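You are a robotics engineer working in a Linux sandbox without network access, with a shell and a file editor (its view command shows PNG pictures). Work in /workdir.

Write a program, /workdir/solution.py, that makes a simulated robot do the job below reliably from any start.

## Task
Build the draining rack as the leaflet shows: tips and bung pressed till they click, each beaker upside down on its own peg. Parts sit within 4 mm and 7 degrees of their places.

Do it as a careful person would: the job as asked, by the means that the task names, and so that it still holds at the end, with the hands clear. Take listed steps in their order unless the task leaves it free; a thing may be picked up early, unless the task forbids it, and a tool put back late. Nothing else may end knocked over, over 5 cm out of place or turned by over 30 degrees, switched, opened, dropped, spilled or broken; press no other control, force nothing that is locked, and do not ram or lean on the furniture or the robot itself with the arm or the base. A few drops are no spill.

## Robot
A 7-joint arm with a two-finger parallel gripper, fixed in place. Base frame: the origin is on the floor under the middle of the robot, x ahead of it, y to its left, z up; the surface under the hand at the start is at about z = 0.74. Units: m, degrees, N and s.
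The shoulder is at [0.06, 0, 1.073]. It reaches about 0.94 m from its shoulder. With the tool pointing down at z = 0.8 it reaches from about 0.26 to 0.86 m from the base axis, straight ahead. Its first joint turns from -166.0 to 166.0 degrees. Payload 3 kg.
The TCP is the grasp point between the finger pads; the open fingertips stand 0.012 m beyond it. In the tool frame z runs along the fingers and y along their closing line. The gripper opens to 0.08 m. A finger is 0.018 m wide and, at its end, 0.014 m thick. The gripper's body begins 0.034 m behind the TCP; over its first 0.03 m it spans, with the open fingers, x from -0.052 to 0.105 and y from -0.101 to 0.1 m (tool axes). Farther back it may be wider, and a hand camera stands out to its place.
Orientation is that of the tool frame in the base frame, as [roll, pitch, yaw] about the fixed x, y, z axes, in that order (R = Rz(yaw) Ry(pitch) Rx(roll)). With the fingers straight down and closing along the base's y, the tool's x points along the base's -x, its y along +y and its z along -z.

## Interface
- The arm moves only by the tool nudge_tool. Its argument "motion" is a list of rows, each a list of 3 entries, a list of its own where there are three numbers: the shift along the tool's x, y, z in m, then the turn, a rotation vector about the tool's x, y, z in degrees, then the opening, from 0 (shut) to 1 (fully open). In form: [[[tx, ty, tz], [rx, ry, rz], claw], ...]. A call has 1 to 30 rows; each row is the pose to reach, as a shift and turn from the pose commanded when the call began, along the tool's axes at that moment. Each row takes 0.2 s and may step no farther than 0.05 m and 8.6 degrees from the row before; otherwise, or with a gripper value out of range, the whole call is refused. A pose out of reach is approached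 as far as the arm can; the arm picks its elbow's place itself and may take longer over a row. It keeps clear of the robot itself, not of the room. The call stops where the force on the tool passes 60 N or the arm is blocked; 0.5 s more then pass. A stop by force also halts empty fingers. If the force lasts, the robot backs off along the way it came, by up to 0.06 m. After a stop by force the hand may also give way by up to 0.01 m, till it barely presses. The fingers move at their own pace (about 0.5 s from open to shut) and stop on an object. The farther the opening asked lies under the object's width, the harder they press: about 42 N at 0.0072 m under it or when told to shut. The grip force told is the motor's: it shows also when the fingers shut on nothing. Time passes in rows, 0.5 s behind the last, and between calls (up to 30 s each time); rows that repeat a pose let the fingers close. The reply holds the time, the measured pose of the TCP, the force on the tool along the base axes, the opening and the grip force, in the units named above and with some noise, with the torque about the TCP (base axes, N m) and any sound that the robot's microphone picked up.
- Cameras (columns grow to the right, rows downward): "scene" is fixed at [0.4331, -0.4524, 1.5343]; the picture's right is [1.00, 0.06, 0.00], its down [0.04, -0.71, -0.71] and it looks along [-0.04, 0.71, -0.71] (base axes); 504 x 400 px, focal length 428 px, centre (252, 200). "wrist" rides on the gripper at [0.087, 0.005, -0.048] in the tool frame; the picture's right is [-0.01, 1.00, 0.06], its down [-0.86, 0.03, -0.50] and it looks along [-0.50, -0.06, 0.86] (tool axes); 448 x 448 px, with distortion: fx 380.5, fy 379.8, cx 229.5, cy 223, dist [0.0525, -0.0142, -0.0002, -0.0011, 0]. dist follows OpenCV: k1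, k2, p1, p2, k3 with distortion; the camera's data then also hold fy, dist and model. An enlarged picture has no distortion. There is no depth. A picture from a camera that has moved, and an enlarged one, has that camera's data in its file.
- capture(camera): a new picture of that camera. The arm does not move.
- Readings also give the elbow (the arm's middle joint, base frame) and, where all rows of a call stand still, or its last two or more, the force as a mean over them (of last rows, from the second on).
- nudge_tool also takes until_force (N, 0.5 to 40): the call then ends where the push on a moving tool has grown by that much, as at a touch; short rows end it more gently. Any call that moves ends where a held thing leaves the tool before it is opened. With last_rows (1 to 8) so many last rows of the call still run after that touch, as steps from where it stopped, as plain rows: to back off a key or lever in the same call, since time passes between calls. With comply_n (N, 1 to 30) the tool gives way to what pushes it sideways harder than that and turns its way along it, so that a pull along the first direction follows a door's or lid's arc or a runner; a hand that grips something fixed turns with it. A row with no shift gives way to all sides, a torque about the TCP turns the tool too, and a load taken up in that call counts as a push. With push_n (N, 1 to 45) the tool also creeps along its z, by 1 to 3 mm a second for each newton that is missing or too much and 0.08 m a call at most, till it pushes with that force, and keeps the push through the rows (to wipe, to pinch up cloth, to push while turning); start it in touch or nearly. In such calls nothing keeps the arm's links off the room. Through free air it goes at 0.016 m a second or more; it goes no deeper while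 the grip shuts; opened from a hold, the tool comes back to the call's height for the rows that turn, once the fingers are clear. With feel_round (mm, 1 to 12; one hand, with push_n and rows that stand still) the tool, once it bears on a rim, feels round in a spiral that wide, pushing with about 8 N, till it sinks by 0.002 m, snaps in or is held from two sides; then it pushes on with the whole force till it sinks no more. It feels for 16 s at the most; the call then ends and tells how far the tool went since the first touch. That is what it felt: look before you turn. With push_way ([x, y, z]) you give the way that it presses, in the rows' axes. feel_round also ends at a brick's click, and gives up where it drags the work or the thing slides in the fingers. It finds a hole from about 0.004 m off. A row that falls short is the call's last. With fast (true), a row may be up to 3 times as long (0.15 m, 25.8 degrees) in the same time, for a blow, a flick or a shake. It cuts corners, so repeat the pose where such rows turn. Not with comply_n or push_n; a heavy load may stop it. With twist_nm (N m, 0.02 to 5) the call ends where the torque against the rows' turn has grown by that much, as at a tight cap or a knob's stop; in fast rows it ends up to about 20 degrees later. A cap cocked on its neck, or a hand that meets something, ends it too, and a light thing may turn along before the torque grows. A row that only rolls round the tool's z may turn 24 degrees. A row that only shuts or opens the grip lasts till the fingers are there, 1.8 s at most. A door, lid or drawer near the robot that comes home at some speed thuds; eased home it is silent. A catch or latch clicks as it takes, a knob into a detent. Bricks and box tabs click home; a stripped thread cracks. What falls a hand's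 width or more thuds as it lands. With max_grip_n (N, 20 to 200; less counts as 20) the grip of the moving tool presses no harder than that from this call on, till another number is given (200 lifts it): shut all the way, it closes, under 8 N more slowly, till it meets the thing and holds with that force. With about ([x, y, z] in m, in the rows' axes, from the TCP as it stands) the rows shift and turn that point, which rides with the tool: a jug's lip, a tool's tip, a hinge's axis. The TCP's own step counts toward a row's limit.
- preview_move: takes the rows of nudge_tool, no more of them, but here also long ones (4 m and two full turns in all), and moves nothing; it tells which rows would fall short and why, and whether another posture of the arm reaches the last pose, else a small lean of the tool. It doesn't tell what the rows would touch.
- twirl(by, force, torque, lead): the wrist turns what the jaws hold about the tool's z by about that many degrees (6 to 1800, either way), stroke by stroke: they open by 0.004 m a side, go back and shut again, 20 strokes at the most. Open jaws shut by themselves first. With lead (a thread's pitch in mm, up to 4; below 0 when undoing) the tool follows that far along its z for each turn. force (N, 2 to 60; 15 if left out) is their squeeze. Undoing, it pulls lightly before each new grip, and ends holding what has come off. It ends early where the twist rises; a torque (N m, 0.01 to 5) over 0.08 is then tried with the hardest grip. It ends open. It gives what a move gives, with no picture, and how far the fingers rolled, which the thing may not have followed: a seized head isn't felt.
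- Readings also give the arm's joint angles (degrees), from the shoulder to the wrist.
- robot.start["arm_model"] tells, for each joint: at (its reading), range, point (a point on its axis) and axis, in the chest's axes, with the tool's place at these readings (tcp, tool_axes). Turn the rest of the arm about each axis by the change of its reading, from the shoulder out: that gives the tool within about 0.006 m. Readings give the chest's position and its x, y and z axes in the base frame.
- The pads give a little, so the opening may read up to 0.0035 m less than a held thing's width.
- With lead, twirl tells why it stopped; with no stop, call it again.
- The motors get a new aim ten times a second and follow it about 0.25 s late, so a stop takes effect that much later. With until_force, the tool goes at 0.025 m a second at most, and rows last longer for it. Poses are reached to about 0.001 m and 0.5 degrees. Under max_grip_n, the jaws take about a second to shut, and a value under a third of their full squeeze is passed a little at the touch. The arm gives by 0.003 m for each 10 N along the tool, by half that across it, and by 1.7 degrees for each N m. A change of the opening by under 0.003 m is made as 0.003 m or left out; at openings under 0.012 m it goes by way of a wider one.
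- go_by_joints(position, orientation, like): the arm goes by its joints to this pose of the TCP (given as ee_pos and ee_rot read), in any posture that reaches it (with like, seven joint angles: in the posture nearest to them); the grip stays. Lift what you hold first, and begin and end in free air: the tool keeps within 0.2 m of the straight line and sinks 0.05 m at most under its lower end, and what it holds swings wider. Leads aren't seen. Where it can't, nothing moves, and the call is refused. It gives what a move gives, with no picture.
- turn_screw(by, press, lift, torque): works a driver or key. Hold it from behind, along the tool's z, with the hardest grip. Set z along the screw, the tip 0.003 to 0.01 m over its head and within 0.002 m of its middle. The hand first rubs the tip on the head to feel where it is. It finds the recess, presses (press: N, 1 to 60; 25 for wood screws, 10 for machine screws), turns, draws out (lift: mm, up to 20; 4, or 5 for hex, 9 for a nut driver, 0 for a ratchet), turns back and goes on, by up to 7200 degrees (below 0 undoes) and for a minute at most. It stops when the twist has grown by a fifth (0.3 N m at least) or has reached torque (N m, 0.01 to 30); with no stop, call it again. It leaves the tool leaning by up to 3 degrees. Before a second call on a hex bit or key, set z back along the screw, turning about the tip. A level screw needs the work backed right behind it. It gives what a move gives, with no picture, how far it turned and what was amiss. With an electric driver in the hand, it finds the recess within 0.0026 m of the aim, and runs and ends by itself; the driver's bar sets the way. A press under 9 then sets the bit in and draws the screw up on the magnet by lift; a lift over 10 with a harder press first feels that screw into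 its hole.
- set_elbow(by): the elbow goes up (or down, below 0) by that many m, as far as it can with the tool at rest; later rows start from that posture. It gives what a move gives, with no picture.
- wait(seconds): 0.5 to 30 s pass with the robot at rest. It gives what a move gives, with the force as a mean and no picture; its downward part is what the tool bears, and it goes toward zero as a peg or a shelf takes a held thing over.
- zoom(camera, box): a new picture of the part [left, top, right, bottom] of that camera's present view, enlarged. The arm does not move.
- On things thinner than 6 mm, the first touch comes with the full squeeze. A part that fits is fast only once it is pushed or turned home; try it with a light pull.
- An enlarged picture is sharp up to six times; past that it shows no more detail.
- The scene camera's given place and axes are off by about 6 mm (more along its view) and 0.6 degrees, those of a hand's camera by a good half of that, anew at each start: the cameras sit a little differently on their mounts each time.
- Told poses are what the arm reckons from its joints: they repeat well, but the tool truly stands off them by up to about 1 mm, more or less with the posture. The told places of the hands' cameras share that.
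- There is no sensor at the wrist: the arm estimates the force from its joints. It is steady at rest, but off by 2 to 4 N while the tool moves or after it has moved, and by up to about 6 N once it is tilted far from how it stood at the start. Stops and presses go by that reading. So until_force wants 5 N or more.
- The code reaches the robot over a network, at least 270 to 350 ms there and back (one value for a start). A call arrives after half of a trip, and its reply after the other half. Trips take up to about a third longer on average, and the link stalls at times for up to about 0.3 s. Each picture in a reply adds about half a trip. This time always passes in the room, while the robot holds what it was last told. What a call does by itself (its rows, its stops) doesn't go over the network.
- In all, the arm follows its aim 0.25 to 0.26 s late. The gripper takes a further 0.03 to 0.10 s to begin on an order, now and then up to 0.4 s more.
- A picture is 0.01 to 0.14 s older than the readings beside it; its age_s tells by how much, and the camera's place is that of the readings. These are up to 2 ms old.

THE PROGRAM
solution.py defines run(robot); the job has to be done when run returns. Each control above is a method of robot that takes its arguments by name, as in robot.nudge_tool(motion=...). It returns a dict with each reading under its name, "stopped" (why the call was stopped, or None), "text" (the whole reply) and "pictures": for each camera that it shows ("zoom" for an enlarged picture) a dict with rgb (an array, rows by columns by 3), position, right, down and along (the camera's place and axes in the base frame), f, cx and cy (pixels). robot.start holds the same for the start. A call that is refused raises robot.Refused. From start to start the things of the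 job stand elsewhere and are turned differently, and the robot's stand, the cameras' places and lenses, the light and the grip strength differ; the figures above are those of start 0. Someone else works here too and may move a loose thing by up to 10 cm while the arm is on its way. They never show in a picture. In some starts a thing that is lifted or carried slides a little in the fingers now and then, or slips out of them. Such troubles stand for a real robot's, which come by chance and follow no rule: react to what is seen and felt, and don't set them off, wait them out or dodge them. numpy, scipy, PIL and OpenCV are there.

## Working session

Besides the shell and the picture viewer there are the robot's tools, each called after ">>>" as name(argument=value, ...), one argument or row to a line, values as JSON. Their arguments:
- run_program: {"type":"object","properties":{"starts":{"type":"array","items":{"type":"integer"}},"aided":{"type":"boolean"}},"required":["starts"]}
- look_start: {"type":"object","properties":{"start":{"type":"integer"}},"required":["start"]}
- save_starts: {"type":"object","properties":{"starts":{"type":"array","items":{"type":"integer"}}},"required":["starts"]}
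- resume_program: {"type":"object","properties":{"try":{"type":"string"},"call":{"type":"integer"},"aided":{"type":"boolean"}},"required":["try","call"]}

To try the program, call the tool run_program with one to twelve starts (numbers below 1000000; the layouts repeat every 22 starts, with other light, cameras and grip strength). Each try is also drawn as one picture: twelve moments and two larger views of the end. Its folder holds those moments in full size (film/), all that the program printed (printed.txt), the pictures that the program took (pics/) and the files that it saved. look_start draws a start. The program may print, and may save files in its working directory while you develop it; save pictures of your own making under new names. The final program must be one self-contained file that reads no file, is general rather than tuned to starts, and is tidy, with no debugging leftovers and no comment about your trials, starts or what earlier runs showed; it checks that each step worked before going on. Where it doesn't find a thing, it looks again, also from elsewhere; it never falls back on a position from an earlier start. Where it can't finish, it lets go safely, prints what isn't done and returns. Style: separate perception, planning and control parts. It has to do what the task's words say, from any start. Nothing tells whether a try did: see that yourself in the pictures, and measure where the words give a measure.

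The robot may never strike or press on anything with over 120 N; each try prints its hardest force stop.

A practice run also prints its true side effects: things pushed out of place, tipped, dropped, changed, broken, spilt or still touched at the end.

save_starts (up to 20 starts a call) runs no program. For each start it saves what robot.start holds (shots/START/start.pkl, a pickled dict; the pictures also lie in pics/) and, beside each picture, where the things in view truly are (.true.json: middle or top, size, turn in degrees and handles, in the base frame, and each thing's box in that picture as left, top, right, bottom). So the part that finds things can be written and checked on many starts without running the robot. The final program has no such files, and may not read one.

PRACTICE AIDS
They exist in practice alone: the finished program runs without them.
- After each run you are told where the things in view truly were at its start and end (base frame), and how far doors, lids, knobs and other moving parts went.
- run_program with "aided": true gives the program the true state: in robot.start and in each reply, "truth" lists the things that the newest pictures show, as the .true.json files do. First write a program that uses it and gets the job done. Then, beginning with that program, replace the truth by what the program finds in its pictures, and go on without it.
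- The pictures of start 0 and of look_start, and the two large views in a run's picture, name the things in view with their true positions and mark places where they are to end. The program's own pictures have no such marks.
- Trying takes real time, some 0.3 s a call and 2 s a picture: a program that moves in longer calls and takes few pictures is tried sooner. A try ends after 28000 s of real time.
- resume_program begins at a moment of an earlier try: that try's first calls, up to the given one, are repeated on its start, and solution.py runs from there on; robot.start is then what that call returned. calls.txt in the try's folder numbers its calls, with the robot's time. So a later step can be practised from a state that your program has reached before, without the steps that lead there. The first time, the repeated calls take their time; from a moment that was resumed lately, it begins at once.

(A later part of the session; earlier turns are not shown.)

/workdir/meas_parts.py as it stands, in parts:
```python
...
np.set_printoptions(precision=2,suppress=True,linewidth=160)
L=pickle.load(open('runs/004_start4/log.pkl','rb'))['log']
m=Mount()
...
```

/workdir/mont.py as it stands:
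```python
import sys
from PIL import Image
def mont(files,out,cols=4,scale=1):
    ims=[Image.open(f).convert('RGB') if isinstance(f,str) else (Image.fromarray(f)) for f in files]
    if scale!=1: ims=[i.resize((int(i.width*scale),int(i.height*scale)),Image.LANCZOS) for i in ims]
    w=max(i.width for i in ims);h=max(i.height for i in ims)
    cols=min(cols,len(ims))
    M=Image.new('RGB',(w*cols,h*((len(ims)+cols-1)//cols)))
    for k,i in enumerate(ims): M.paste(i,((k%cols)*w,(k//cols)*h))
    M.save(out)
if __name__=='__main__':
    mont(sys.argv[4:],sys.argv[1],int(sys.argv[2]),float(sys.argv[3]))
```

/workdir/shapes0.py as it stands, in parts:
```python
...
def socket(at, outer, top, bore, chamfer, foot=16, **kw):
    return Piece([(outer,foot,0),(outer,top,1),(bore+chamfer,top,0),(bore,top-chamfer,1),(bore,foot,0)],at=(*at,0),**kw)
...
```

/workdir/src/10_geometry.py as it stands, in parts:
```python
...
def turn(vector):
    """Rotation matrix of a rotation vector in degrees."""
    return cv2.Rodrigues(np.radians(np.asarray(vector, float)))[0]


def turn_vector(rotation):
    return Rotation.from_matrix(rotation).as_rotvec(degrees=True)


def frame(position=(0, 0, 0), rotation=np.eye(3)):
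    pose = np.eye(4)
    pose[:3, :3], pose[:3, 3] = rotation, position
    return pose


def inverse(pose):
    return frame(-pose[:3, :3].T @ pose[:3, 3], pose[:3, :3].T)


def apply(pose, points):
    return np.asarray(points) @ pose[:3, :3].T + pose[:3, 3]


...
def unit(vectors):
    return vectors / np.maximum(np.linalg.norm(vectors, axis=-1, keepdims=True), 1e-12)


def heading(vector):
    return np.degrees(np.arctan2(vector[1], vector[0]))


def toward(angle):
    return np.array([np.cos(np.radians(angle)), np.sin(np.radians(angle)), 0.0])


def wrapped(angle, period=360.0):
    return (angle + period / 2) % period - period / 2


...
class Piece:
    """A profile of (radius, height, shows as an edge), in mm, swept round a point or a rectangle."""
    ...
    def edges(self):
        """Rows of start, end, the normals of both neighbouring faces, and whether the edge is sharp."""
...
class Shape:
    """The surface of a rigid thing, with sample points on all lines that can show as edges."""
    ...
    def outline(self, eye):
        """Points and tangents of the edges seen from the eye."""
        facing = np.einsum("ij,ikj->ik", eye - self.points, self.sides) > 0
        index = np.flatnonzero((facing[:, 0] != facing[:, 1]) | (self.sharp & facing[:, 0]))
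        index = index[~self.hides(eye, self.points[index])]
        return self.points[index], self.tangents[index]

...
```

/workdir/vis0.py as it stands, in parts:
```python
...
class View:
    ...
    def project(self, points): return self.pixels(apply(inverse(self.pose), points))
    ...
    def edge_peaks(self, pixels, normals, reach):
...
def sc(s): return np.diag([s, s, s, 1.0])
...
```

View /workdir/pics/a.png

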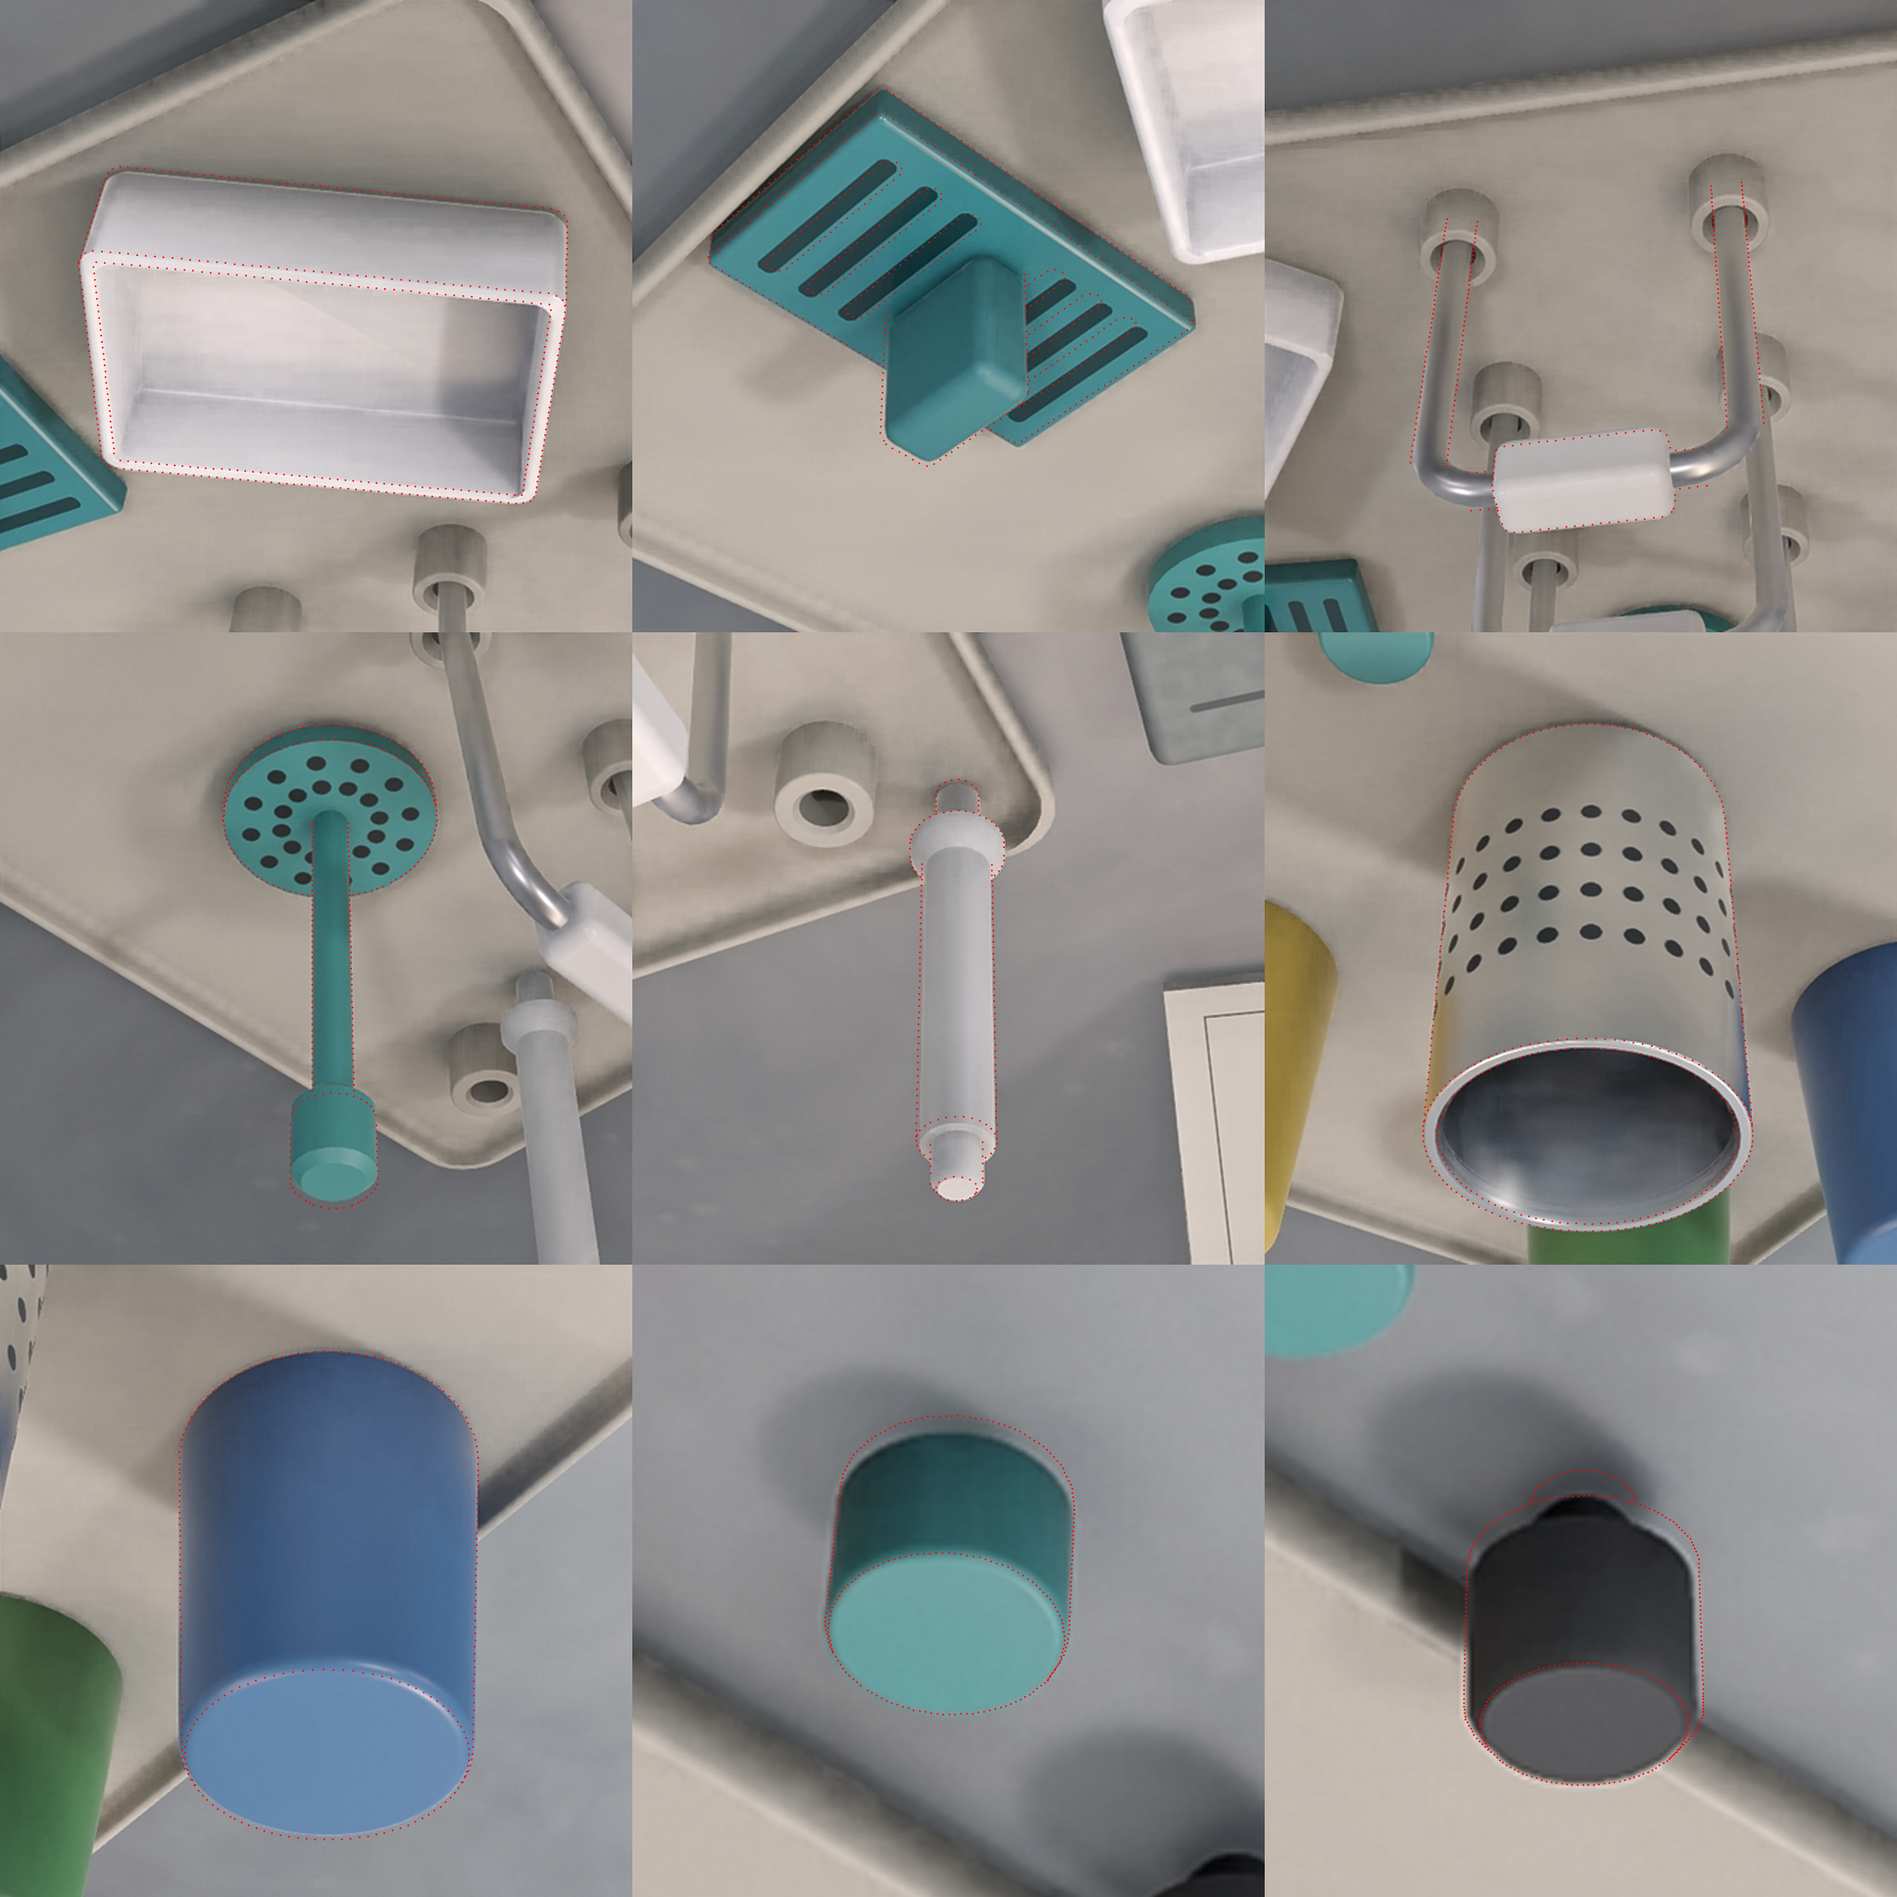

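```bash
cd /workdir; cat > meas2.py <<'E'
from shapes0 import *
import pickle
from mont import mont
np.set_printoptions(precision=2,suppress=True,linewidth=160)
PO=pickle.load(open('po.pkl','rb'))
def fil(r,z,f,sharp=0): return [(r,z-f,0),(r-.29*f,z-.29*f,sharp),(r-f+.01,z,0)]
def filb(r,z,f): return [(r-f+.01,z,0),(r-.29*f,z+.29*f,0),(r,z+f,0)]
M=dict(
 dish=(lambda p:[Piece([(0,0,0),(1.5,0,0),(3,p['c'],0),(3,p['h'],1),(3-p['w'],p['h2'],1),(3-p['w'],3,0),(0,3,0)],core=(p['a']-3,p['b']-3),facets=2)],dict(a=42,b=28,c=1.5,h=23.7,h2=23.6,w=2.5)),
 grate=(lambda p:[Piece([(0,0,0)]+filb(1,0,1)+fil(1,p['t'],1,1)+[(0,p['t'],0)],core=(p['a']-1,p['b']-1),facets=1),Piece([(2.5,5,0)]+fil(2.5,p['h'],2.5)+[(0,p['h'],0)],core=(p['ha']-2.5,p['hb']-2.5),facets=2)]+[Piece([(p['sw'],p['st'],1),(0,p['st'],0)],core=(0,p['sl']),at=(sg*(p['x0']+k*p['dx']),0,0),facets=2) for sg in (1,-1) for k in range(3)],dict(a=37.5,b=23.5,t=6,h=36,ha=6,hb=13,sw=1.8,st=6.5,sl=15,x0=12,dx=9)),
 hoop=(lambda p:[Piece([(0,p['lo'],0)]+filb(2.5,p['lo'],2.5)+fil(2.5,p['h'],2.5)+[(0,p['h'],0)],core=(p['a']-2.5,p['b']-2.5),facets=2)]+[Piece([(p['r'],16,0),(p['r'],76,0)],at=(0,y*p['y'],0)) for y in (-1,1)]+[Piece([(p['r'],-19,0),(p['r'],19,0)],at=(0,0,p['zc']),rotation=turn(X*90))],dict(lo=79,h=92,a=6,b=15,r=3.1,y=28,zc=85)),
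 insert=(lambda p:[Piece([(0,0,0),(22,0,0),(p['R'],p['c'],0),(p['R'],p['t'],1),(p['r'],p['t'],0),(p['r'],p['k'],0),(p['K']-2,p['k'],0),(p['K'],p['k']+2,0),(p['K'],p['h']-2,0),(p['K2'],p['h'],0),(0,p['h'],0)],facets=8)],dict(R=23.8,c=2,t=7,r=4,k=86,K=8,K2=6,h=103)),
 peg=(lambda p:[Piece([(0,0,0),(3,0,0),(p['r0'],1.5,0),(p['r0'],p['c0'],0),(p['R'],p['c0'],0),(p['R'],p['c1'],0),(p['r'],21,0),(p['r'],p['k'],1),(p['n'],p['k'],0),(p['n'],p['h']-1.5,0),(p['n2'],p['h'],1),(0,p['h'],0)])],dict(r0=4.3,c0=15,c1=18,R=9.5,r=6.8,k=90,n=4.5,n2=3.3,h=99)),
 pot=(lambda p:[Piece([(0,0,0),(26,0,0),(p['R'],p['c'],0),(p['R'],p['h'],1),(p['r'],p['h2'],1),(p['r'],3,0),(0,3,0)],facets=10)],dict(R=28,c=2,h=79.6,h2=79.5,r=25.5)),
 beaker=(lambda p:[Piece([(p['R'],p['z'],1)]+fil(p['r'],p['h'],2,1)+[(0,p['h'],0)],facets=10)],dict(R=28,z=0,r=23,h=68)),
 tip=(lambda p:[Piece([(0,0,0),(p['R'],p['z'],0)]+fil(p['R'],p['h'],1,1)+[(0,p['h'],0)])],dict(R=10,z=0,h=14)),
 bung=(lambda p:[Piece([(0,0,0),(3.5,0,0),(p['r'],1.5,0),(p['r'],p['k'],0),(p['R']-1.5,p['k'],0),(p['R'],p['k']+1.5,0),(p['R'],p['h']-p['c'],0),(p['R2'],p['h'],1),(0,p['h'],0)])],dict(r=4.8,k=8,R=10.5,R2=9.3,h=24,c=1.5)))
def pfit(f,p0,data,z0=None):
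    keys=list(p0);x0=np.array([p0[k] for k in keys]+[0,0,0,0]*len(data),float);x=x0.copy();n=len(keys)
    sig=np.array([1.5]*n+[2,2,1,1 if 'zc' in p0 else .001]*len(data))
    E=lambda x:np.vstack([p.edges() for p in f(dict(zip(keys,x)))])
    po=lambda x,k:data[k][0]@frame(np.r_[x[n+4*k:n+4*k+2],0]*MM,turn([0,x[n+4*k+3],x[n+4*k+2]]))
    for reach in (2,2,1.5,1.5,1,1,.7,.7,.5,.5):
        S=Shape(f(dict(zip(keys,x))),0.7);e=E(x);ln=np.linalg.norm(e[:,3:6]-e[:,:3],axis=1);mk_=np.arange(.35*MM,ln.sum(),.7*MM);ix=np.searchsorted(np.cumsum(ln),mk_);sh=((np.cumsum(ln)[ix]-mk_)/ln[ix])[:,None]
        pts=lambda x:(lambda e:e[ix,3:6]*(1-sh)+e[ix,:3]*sh)(E(x))
        PP=[pts(x+d*.01) for d in np.eye(len(x))]
        from scipy.spatial import cKDTree
        tr=cKDTree(S.points);A=np.diag(1/sig**2);b=-(x-x0)/sig**2;qs=[]
        for k,(P,vs) in enumerate(data):
          for v in vs:
            p,px,nr,scl=outline(S,v,inverse(v.pose)@po(x,k));i=tr.query(p)[1]
            J=np.stack([((v.project(apply(po(x+d*.01,k),q[i]))-px)*nr).sum(1)*100 for d,q in zip(np.eye(len(x)),PP)],1)
            pl,cl,st=v.edge_peaks(px,nr,reach*scl.max()*1.5);w=cl*np.exp(-.5*(pl/np.maximum(reach*.5*scl,.8)[:,None])**2);u=w*st
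            aim=(u*pl).sum(1)/(u.sum(1)+1e-12);w=w.max(1);qs.append(w);w=w*.2
            A+=J.T@(w[:,None]*J);b+=J.T@(w*aim)
        x=x+np.linalg.solve(A,b)
    print({k:round(float(v),2) for k,v in zip(keys,x)},x[n:],'q %.2f'%np.concatenate(qs).mean())
    return Shape(f(dict(zip(keys,x))),1),po(x,0)
if __name__=='__main__':
  for n,(f,p0) in M.items():
    P,vs=PO[n];P=P.copy();P[2,3]=0.7457+(0.004 if n not in('tip','bung') else 0)
    print(n,end=' ');pfit(f,p0,[(P,vs)])
  L=pickle.load(open('runs/004_start4/log.pkl','rb'))['log'];m=vs[0].mount
  VZ=[View(e['pic'],m) for e in L if e['tag']=='basez']
  B=frame([0.535,0.122,0.746],turn(Z*-87))@frame(np.array([-.48,.23,-.41])*MM,turn(Z*.02))@sc(1.0332)
  def bp(p):
    P=[socket((x,p['py']),p['pR'],p['ph'],p['pr'],p['pc']) for x in np.array([-1.5,-.5,.5,1.5])*p['pp']]
    P+=[socket((p['hx']+x*p['hp'],p['hy']+y*p['hs']),p['hR'],p['hh'],p['hr'],p['hc']) for x in (-1,0,1) for y in (1,-1)]
    P+=[socket((p['rx'],p['ry']),p['rR'],p['rh'],p['rr'],p['rc'],facets=10),socket((p['fx'],p['fy']),p['fw'],p['fh'],.1,p['fc'],core=(p['fa'],p['fb']),facets=1),socket((p['bx'],p['by']),p['bR'],p['bh'],p['br'],p['bc'])]
    P+=[Piece([(p['lw'],p['lz'],1),(0,p['lz'],0)],core=(149.5,0),at=(0,p['l%d'%i],0),facets=1) for i in range(5)]
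    return P
  pfit(bp,dict(py=46,pR=9.8,ph=32,pr=4.8,pc=1.5,pp=78,hx=-105,hp=37,hy=-44,hs=28,hR=7.8,hh=30,hr=3.6,hc=2,rx=-12,ry=-44,rR=33.2,rh=30,rr=29,rc=2.2,fx=78,fy=-44,fw=4.1,fh=24,fc=2,fa=43,fb=29,bx=143,by=-44,bR=10.3,bh=25,br=5.3,bc=1.5,lw=.95,lz=16.3,l0=-80.1,l1=-4.5,l2=2.7,l3=9.9,l4=74.7),[(B,VZ)])
E
time python3 meas2.py
```

```text
dish {'a': 41.9, 'b': 27.9, 'c': 1.83, 'h': 24.16, 'h2': 24.11, 'w': 2.62} [-0.06 -0.02 -0.02  0.  ] q 0.79
grate {'a': 37.7, 'b': 23.26, 't': 7.67, 'h': 36.05, 'ha': 5.81, 'hb': 12.54, 'sw': 1.88, 'st': 8.35, 'sl': 15.39, 'x0': 11.67, 'dx': 9.01} [-0.99  1.32 -0.1   0.  ] q 0.59
hoop {'lo': 78.85, 'h': 91.86, 'a': 6.05, 'b': 15.05, 'r': 2.94, 'y': 27.96, 'zc': 85.06} [ 0.    0.07  0.09 -0.03] q 0.64
insert {'R': 23.81, 'c': 2.06, 't': 7.09, 'r': 3.78, 'k': 84.83, 'K': 7.85, 'K2': 5.94, 'h': 103.19} [ 0.03 -0.02 -0.02  0.  ] q 0.71
peg {'r0': 4.49, 'c0': 15.29, 'c1': 18.71, 'R': 9.47, 'r': 6.6, 'k': 90.37, 'n': 4.57, 'n2': 3.43, 'h': 99.33} [-0.2   0.12  0.43 -0.  ] q 0.70
pot {'R': 27.76, 'c': 0.92, 'h': 79.63, 'h2': 79.76, 'r': 25.9} [ 0.14  0.14 -0.1  -0.  ] q 0.71
beaker {'R': 27.75, 'z': 0.12, 'r': 23.68, 'h': 67.63} [-0.08 -0.18 -0.83  0.  ] q 0.61
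tip {'R': 10.07, 'z': -0.07, 'h': 13.62} [-0.01  0.02  0.07 -0.  ] q 0.77
bung {'r': 5.38, 'k': 6.29, 'R': 10.44, 'R2': 9.07, 'h': 23.64, 'c': 1.68} [-0.53 -0.67  0.17  0.  ] q 0.79
{'py': 46.03, 'pR': 9.83, 'ph': 31.72, 'pr': 4.86, 'pc': 0.68, 'pp': 78.03, 'hx': -105.03, 'hp': 37.01, 'hy': -44.01, 'hs': 28.01, 'hR': 7.86, 'hh': 29.85, 'hr': 3.54, 'hc': 1.64, 'rx': -11.96, 'ry': -44.03, 'rR': 33.34, 'rh': 29.78, 'rr': 28.75, 'rc': 1.74, 'fx': 78.07, 'fy': -43.99, 'fw': 4.07, 'fh': 24.0, 'fc': 1.47, 'fa': 42.7, 'fb': 28.72, 'bx': 143.07, 'by': -44.04, 'bR': 10.35, 'bh': 24.61, 'br': 5.33, 'bc': 0.7, 'lw': 0.94, 'lz': 16.33, 'l0': -80.18, 'l1': -4.52, 'l2': 2.73, 'l3': 9.9, 'l4': 74.8} [-0.04 -0.01 -0.    0.  ] q 0.84
real	0m25.708s
user	0m43.182s
sys	0m5.738s
```

```bash
cd /workdir; cat > kin0.py <<'E'
DOWN = np.diag([-1.0, 1.0, -1.0])
def tool_rotation(yaw, pitch=0.0): return turn(Z * yaw) @ DOWN @ turn(Y * pitch)
class Kinematics:
    def __init__(self, start):
        model = start["arm_model"]
        chest = frame(start["chest position"], np.array(start["chest axes"]).T)
        self.rest, self.limits = np.array(model["at"]), np.array(model["range"])
        self.points = apply(chest, model["point"])
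        self.axes = unit(np.array(model["axis"]) @ chest[:3, :3].T)
        self.tool = chest @ frame(model["tcp"], Rotation.from_matrix(np.array(model["tool_axes"]).T).as_matrix())
        self.shoulder = self.points[0]
    def forward(self, joints):
        pose, lines = np.eye(4), []
        for point, axis, angle in zip(self.points, self.axes, joints - self.rest):
            lines.append((apply(pose, point), pose[:3, :3] @ axis))
            rotation = turn(axis * angle)
            pose = pose @ frame(point - rotation @ point, rotation)
        return pose @ self.tool, np.array(lines)
    def solve(self, pose, margin=6.0):
        bearing = heading(pose[:3, 3] - self.shoulder)
        roll = wrapped(bearing + 90 - heading(pose[:3, 1]) + 45) - 45
        joints = np.array([bearing, 20, 0, 100, 0, 60, roll])
        for _ in range(30):
            tool, lines = self.forward(joints)
            error = np.r_[pose[:3, 3] - tool[:3, 3], 0.2 * cv2.Rodrigues(pose[:3, :3] @ tool[:3, :3].T)[0].ravel()]
            if np.linalg.norm(error) < 1e-4:
                joints[6] = wrapped(joints[6] + 45) - 45
                inside = np.all(joints > self.limits[:, 0] + margin) and np.all(joints < self.limits[:, 1] - margin)
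                return joints if inside and joints[3] > 40 and joints[5] > 12 else None
            slopes = np.c_[np.cross(lines[:, 1], tool[:3, 3] - lines[:, 0]), 0.2 * lines[:, 1]].T
            slopes[:, 2] = 0
            step = np.degrees(slopes.T @ np.linalg.solve(slopes @ slopes.T + 1e-5 * np.eye(6), error))
            joints = joints + step * min(1, 25 / np.abs(step).max())
        return None
E
cat src/10_geometry.py kin0.py > solution.py; cat >> solution.py <<'E'
import pickle,time
def run(robot):
    K=Kinematics(robot.start); log=[]
    pose=lambda r:frame(r['ee_pos'],Rotation.from_euler('xyz',r['ee_rot'],degrees=True).as_matrix())
    c=robot.start['pictures']['wrist']
    cam=inverse(pose(robot.start))@frame(c['position'],np.array([c['right'],c['down'],c['along']]).T)
    st={'r':robot.start}
    def fly(P):
        q=K.solve(P)
        if q is None: print('no ik',P[:3,3]); return False
        t=time.time()
        try: r=robot.go_by_joints(position=list(P[:3,3]),orientation=list(Rotation.from_matrix(P[:3,:3]).as_euler('xyz',degrees=True)),like=list(q))
        except robot.Refused as e: print('refused',e); return False
        log.append(dict(tag='fly',rt=time.time()-t,t=r['time_s'],q=q,qq=r['joint angles'],err=(pose(r)-P)[:3,3]*1000,text=r['text']))
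        st['r']=r; st['cmd']=P
        return True
    def look(t,d,yaw,tilt):
        R=tool_rotation(yaw,np.degrees(np.arctan2(-cam[0,2],cam[2,2]))-tilt)
        return fly(frame(t-R@(cam[:3,3]+d*cam[:3,2]),R))
    def shot(tag,box=None):
        p=robot.capture(camera='wrist')['pictures']['wrist'] if box is None else robot.zoom(camera='wrist',box=box)['pictures']['zoom']
        log.append(dict(tag=tag,pic=dict(p),tool=pose(st['r']),w=st['r']['grip_width']))
    b=np.array([t['centre'] for t in robot.start['truth'] if t['name']=='rack base'][0])
    az=heading(b-K.shoulder)
    at=lambda a,r:np.r_[(K.shoulder+toward(a)*r)[:2],0.74]
    robot.nudge_tool(motion=[[[0,0,0],[0,0,0],0.05]])
    for a in (-5,25,55):
        if look(at(a,0.54),0.48,a,15): shot('find')
    for yaw,tilt,d in [(0,3,.42),(-85,35,.25),(0,48,.3),(85,35,.25),(170,25,.3),(90,5,.23)]:
        if look(b,d,az+yaw,tilt): shot('cal'); shot('calz',[112,112,336,336])
    shot('fing',[124,248,324,448])
    for a in np.arange(-54,55,18):
        if look(at(az+a,0.46),0.42,az+a,15): shot('sur')
    for a in np.arange(49,-50,-14):
        if look(at(az+a,0.74),0.46,az+a,30): shot('sur')
    look(b,.35,az,30)
    cmd=st['cmd'];rng=np.random.default_rng(0)
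    for k in range(6):
        d=rng.normal(size=3)*(0.01 if k<4 else 0);r=robot.nudge_tool(motion=[[list(d),[0,0,0],0.05]]);cmd=cmd@frame(d)
        log.append(dict(tag='nudge',err=np.r_[(pose(r)-cmd)[:3,3]*1000,turn_vector(cmd[:3,:3].T@pose(r)[:3,:3])]))
    pickle.dump(dict(log=log,start=dict(robot.start)),open('log.pkl','wb'))
E
```

```text
(no output)
```

>>> run_program(
  starts=[0,13],
  aided=true,
)

```text
start 0: the program ran to its end; ended at 81 s after 63 calls; force stops 0; side effects: none; picture: runs/006_start0/film.png
truly, at the start (base frame, m): rack base middle [0.451, 0.34, 0.756], turned -46.0 degrees; plate hoop middle [0.579, 0.137, 0.789], turned -70.0 degrees; plate hoop middle [0.596, 0.09, 0.789], turned -70.0 degrees; plate hoop middle [0.612, 0.044, 0.789], turned -70.0 degrees; cup peg middle [0.679, 0.146, 0.793], turned -126.0 degrees; blue beaker middle [0.376, 0.806, 0.774], turned -2.0 degrees; cup peg middle [0.665, 0.085, 0.793], turned -163.0 degrees; yellow beaker middle [0.231, 0.596, 0.778], turned -15.0 degrees; cup peg middle [0.685, 0.055, 0.793], turned -160.0 degrees; red beaker middle [0.36, 0.656, 0.778], turned -171.0 degrees; cup peg middle [0.709, -0.033, 0.793], turned 72.0 degrees; green beaker middle [0.245, 0.68, 0.778], turned 10.0 degrees; chopstick pot middle [0.319, 0.591, 0.783], turned 91.0 degrees; pot insert middle [0.636, -0.053, 0.795], turned -141.0 degrees; sponge dish middle [0.506, 0.022, 0.756], turned -89.0 degrees; dish grate middle [0.541, -0.069, 0.762], turned -16.0 degrees
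truly, at the end (base frame, m): rack base middle [0.451, 0.34, 0.756], turned -46.0 degrees; plate hoop middle [0.579, 0.137, 0.789], turned -70.0 degrees; plate hoop middle [0.596, 0.09, 0.789], turned -70.0 degrees; plate hoop middle [0.612, 0.044, 0.789], turned -70.0 degrees; cup peg middle [0.679, 0.146, 0.793], turned -126.0 degrees; cup peg middle [0.665, 0.085, 0.793], turned -163.0 degrees; yellow beaker middle [0.231, 0.596, 0.778], turned -15.0 degrees; cup peg middle [0.685, 0.055, 0.793], turned -160.0 degrees; cup peg middle [0.709, -0.033, 0.793], turned 72.0 degrees; green beaker middle [0.245, 0.68, 0.778], turned 10.0 degrees; chopstick pot middle [0.319, 0.591, 0.783], turned 91.0 degrees; pot insert middle [0.636, -0.053, 0.795], turned -141.0 degrees; sponge dish middle [0.506, 0.022, 0.756], turned -89.0 degrees; dish grate middle [0.541, -0.069, 0.762], turned -16.0 degrees; peg tip middle [0.139, 0.634, 0.751], turned 100.0 degrees; peg tip middle [0.123, 0.571, 0.747], turned -12.0 degrees

start 13: the program ran to its end; ended at 79 s after 63 calls; force stops 0; side effects: none; picture: runs/006_start13/film.png
truly, at the start (base frame, m): rack base middle [0.461, 0.398, 0.761], turned -135.0 degrees; plate hoop middle [0.648, 0.26, 0.796], turned -69.0 degrees; plate hoop middle [0.667, 0.212, 0.796], turned -69.0 degrees; plate hoop middle [0.686, 0.164, 0.796], turned -69.0 degrees; cup peg middle [0.732, 0.26, 0.8], turned -121.0 degrees; yellow beaker middle [0.437, 0.657, 0.784], turned 117.0 degrees; cup peg middle [0.756, 0.224, 0.801], turned -69.0 degrees; red beaker middle [0.231, 0.722, 0.784], turned 131.0 degrees; cup peg middle [0.779, 0.166, 0.801], turned -69.0 degrees; green beaker middle [0.388, 0.709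, 0.784], turned 4.0 degrees; cup peg middle [0.802, 0.108, 0.801], turned -69.0 degrees; blue beaker middle [0.309, 0.788, 0.784], turned 157.0 degrees; chopstick pot middle [0.332, 0.627, 0.79], turned -10.0 degrees; pot insert middle [0.671, 0.048, 0.802], turned -102.0 degrees; sponge dish middle [0.573, 0.161, 0.761], turned -53.0 degrees; dish grate middle [0.593, 0.055, 0.767], turned -89.0 degrees
truly, at the end (base frame, m): rack base middle [0.461, 0.398, 0.761], turned -135.0 degrees; plate hoop middle [0.648, 0.26, 0.796], turned -69.0 degrees; plate hoop middle [0.667, 0.212, 0.796], turned -69.0 degrees; plate hoop middle [0.686, 0.164, 0.796], turned -69.0 degrees; cup peg middle [0.732, 0.26, 0.8], turned -121.0 degrees; yellow beaker middle [0.437, 0.657, 0.784], turned 117.0 degrees; red beaker middle [0.231, 0.722, 0.784], turned 131.0 degrees; cup peg middle [0.779, 0.166, 0.801], turned -69.0 degrees; green beaker middle [0.388, 0.709, 0.784], turned 4.0 degrees; cup peg middle [0.802, 0.108, 0.801], turned -69.0 degrees; blue beaker middle [0.309, 0.788, 0.784], turned 157.0 degrees; chopstick pot middle [0.332, 0.627, 0.79], turned -10.0 degrees; pot insert middle [0.671, 0.048, 0.802], turned -102.0 degrees; sponge dish middle [0.573, 0.161, 0.761], turned -53.0 degrees; dish grate middle [0.593, 0.055, 0.767], turned -89.0 degrees; peg tip middle [0.239, 0.496, 0.752], turned -102.0 degrees
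```

```bash
cd /workdir; python3 - <<'E'
import pickle,glob,numpy as np
np.set_printoptions(precision=1,suppress=True,linewidth=160)
for d in sorted(glob.glob('runs/*'))[-2:]:
  L=pickle.load(open(d+'/log.pkl','rb'))['log']
  for e in L:
    if e['tag']=='fly' and d.endswith('13') and e['t']<70: print('%.1f'%e['rt'],e['t'],np.array(e['qq']),abs(e['q']-e['qq']).max().round(1),e['err'])
    if e['tag']=='nudge': print(e['err'])
E
```

```text
[-0.  -0.1  0.7  0.   0.1 -0.1]
[ 0.4  0.   0.2 -0.   0.2  0. ]
[-0.1  0.2 -0.   0.1  0.1 -0.1]
[-0.2 -0.1  0.3  0.   0.2 -0.1]
[-0.4 -0.1  0.3  0.   0.2 -0.1]
[-0.4 -0.1  0.2  0.   0.2 -0.1]
1.4 4.2 [  1.6   1.8  -4.2 106.1   0.9  95.5   2.2] 4.2 [-0.4 -0.4  0.1]
0.9 6.6 [ 16.7   1.8  11.  106.2   0.8  95.2   2.7] 11.0 [-0.2  0.9  0.2]
1.1 9.2 [ 54.    1.9   3.5 106.1   0.9  95.5   2.7] 3.5 [-0.3 -0.1 -0.3]
1.1 11.8 [ 46.7  34.3  -0.4  65.1   1.1 116.    1.6] 0.4 [-0.1 -0.3 -0.3]
1.5 15.8 [ 50.3  16.8  -0.7 121.7   5.5  41.6  85.8] 0.7 [ 0.3 -0.2 -0.1]
1.5 19.9 [ 44.2  -6.9   2.5 154.1  -0.1  23.3   2. ] 2.5 [ 0.5  0.2 -0.1]
1.6 24.1 [ 40.8  13.5  -0.9 126.7  -4.8  39.7 -86.2] 0.9 [ 0.2 -0.2  0.2]
1.4 27.9 [  38.5   12.8    4.4  122.9   -5.5   31.3 -167.8] 4.4 [0.3 0.2 0.3]
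1.7 32.9 [ 56.9  19.9  -0.9 119.8 -40.5  55.3 -50.5] 0.9 [0.  0.  0.3]
1.5 37.2 [ -4.9  -7.6  -1.9 125.8   1.   85.    2.2] 1.9 [-0.5 -0.   0. ]
1.1 40.0 [ 11.   -7.5   0.2 125.7   1.1  84.9   1.9] 0.3 [-0.1 -0.  -0.5]
0.8 42.0 [ 27.5  -7.5   1.8 125.7   0.8  85.1   2.1] 1.8 [-0.3 -0.6 -0.4]
0.8 44.1 [ 47.3  -7.5   0.  125.7   0.6  85.1   2.3] 0.4 [-0.2 -0.9 -0.3]
1.2 46.9 [ 65.   -7.2   0.1 125.4   1.1  85.3   2.1] 0.2 [-0.   0.1 -0.2]
0.8 48.9 [ 80.1  -7.3   3.1 125.4   1.4  85.3   1.9] 3.1 [-0.6 -0.  -0.1]
0.8 51.1 [ 98.1  -7.4   3.  125.5   1.4  85.1   1.9] 3.1 [-0.7  0.2 -0.2]
0.9 53.4 [93.1 13.   3.1 99.1 -0.3 76.2  2.3] 3.1 [-0.2  0.2  0.2]
0.8 55.3 [83.6 12.8 -1.8 99.4  0.9 76.   1.9] 1.8 [ 0.4 -0.6 -0. ]
0.8 57.4 [67.8 12.9  0.2 99.3  0.2 76.   2.1] 0.2 [ 0.3 -0.2 -0.1]
0.7 59.3 [52.8 13.   1.2 99.2  0.2 76.2  2. ] 1.2 [ 0.1 -0.3 -0.2]
0.7 61.4 [39.8 13.   0.2 99.2  0.2 76.2  2.1] 0.2 [ 0.1 -0.6 -0.1]
0.7 63.5 [26.3 12.9 -0.5 99.4  0.6 75.9  1.7] 0.5 [-0.2 -0.5 -0.5]
0.7 65.5 [12.4 13.  -0.5 99.3  0.4 76.   1.9] 0.5 [ 0.4 -0.2 -0.4]
1.0 68.2 [-1.  12.9 -1.  99.3  0.5 76.1  2.1] 1.0 [-0.2  0.9 -0.2]
[ 0.8 -0.3 -0.2 -0.1  0.2  0.2]
[ 0.7 -0.7 -0.1 -0.1  0.3  0.2]
[ 0.9 -0.5 -0.5 -0.1  0.1  0.1]
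[-0.3 -0.  -0.3 -0.1  0.1  0.1]
[-0.2 -0.1 -0.3 -0.1  0.1  0.1]
[-0.2 -0.1 -0.3 -0.1  0.1  0.1]
```

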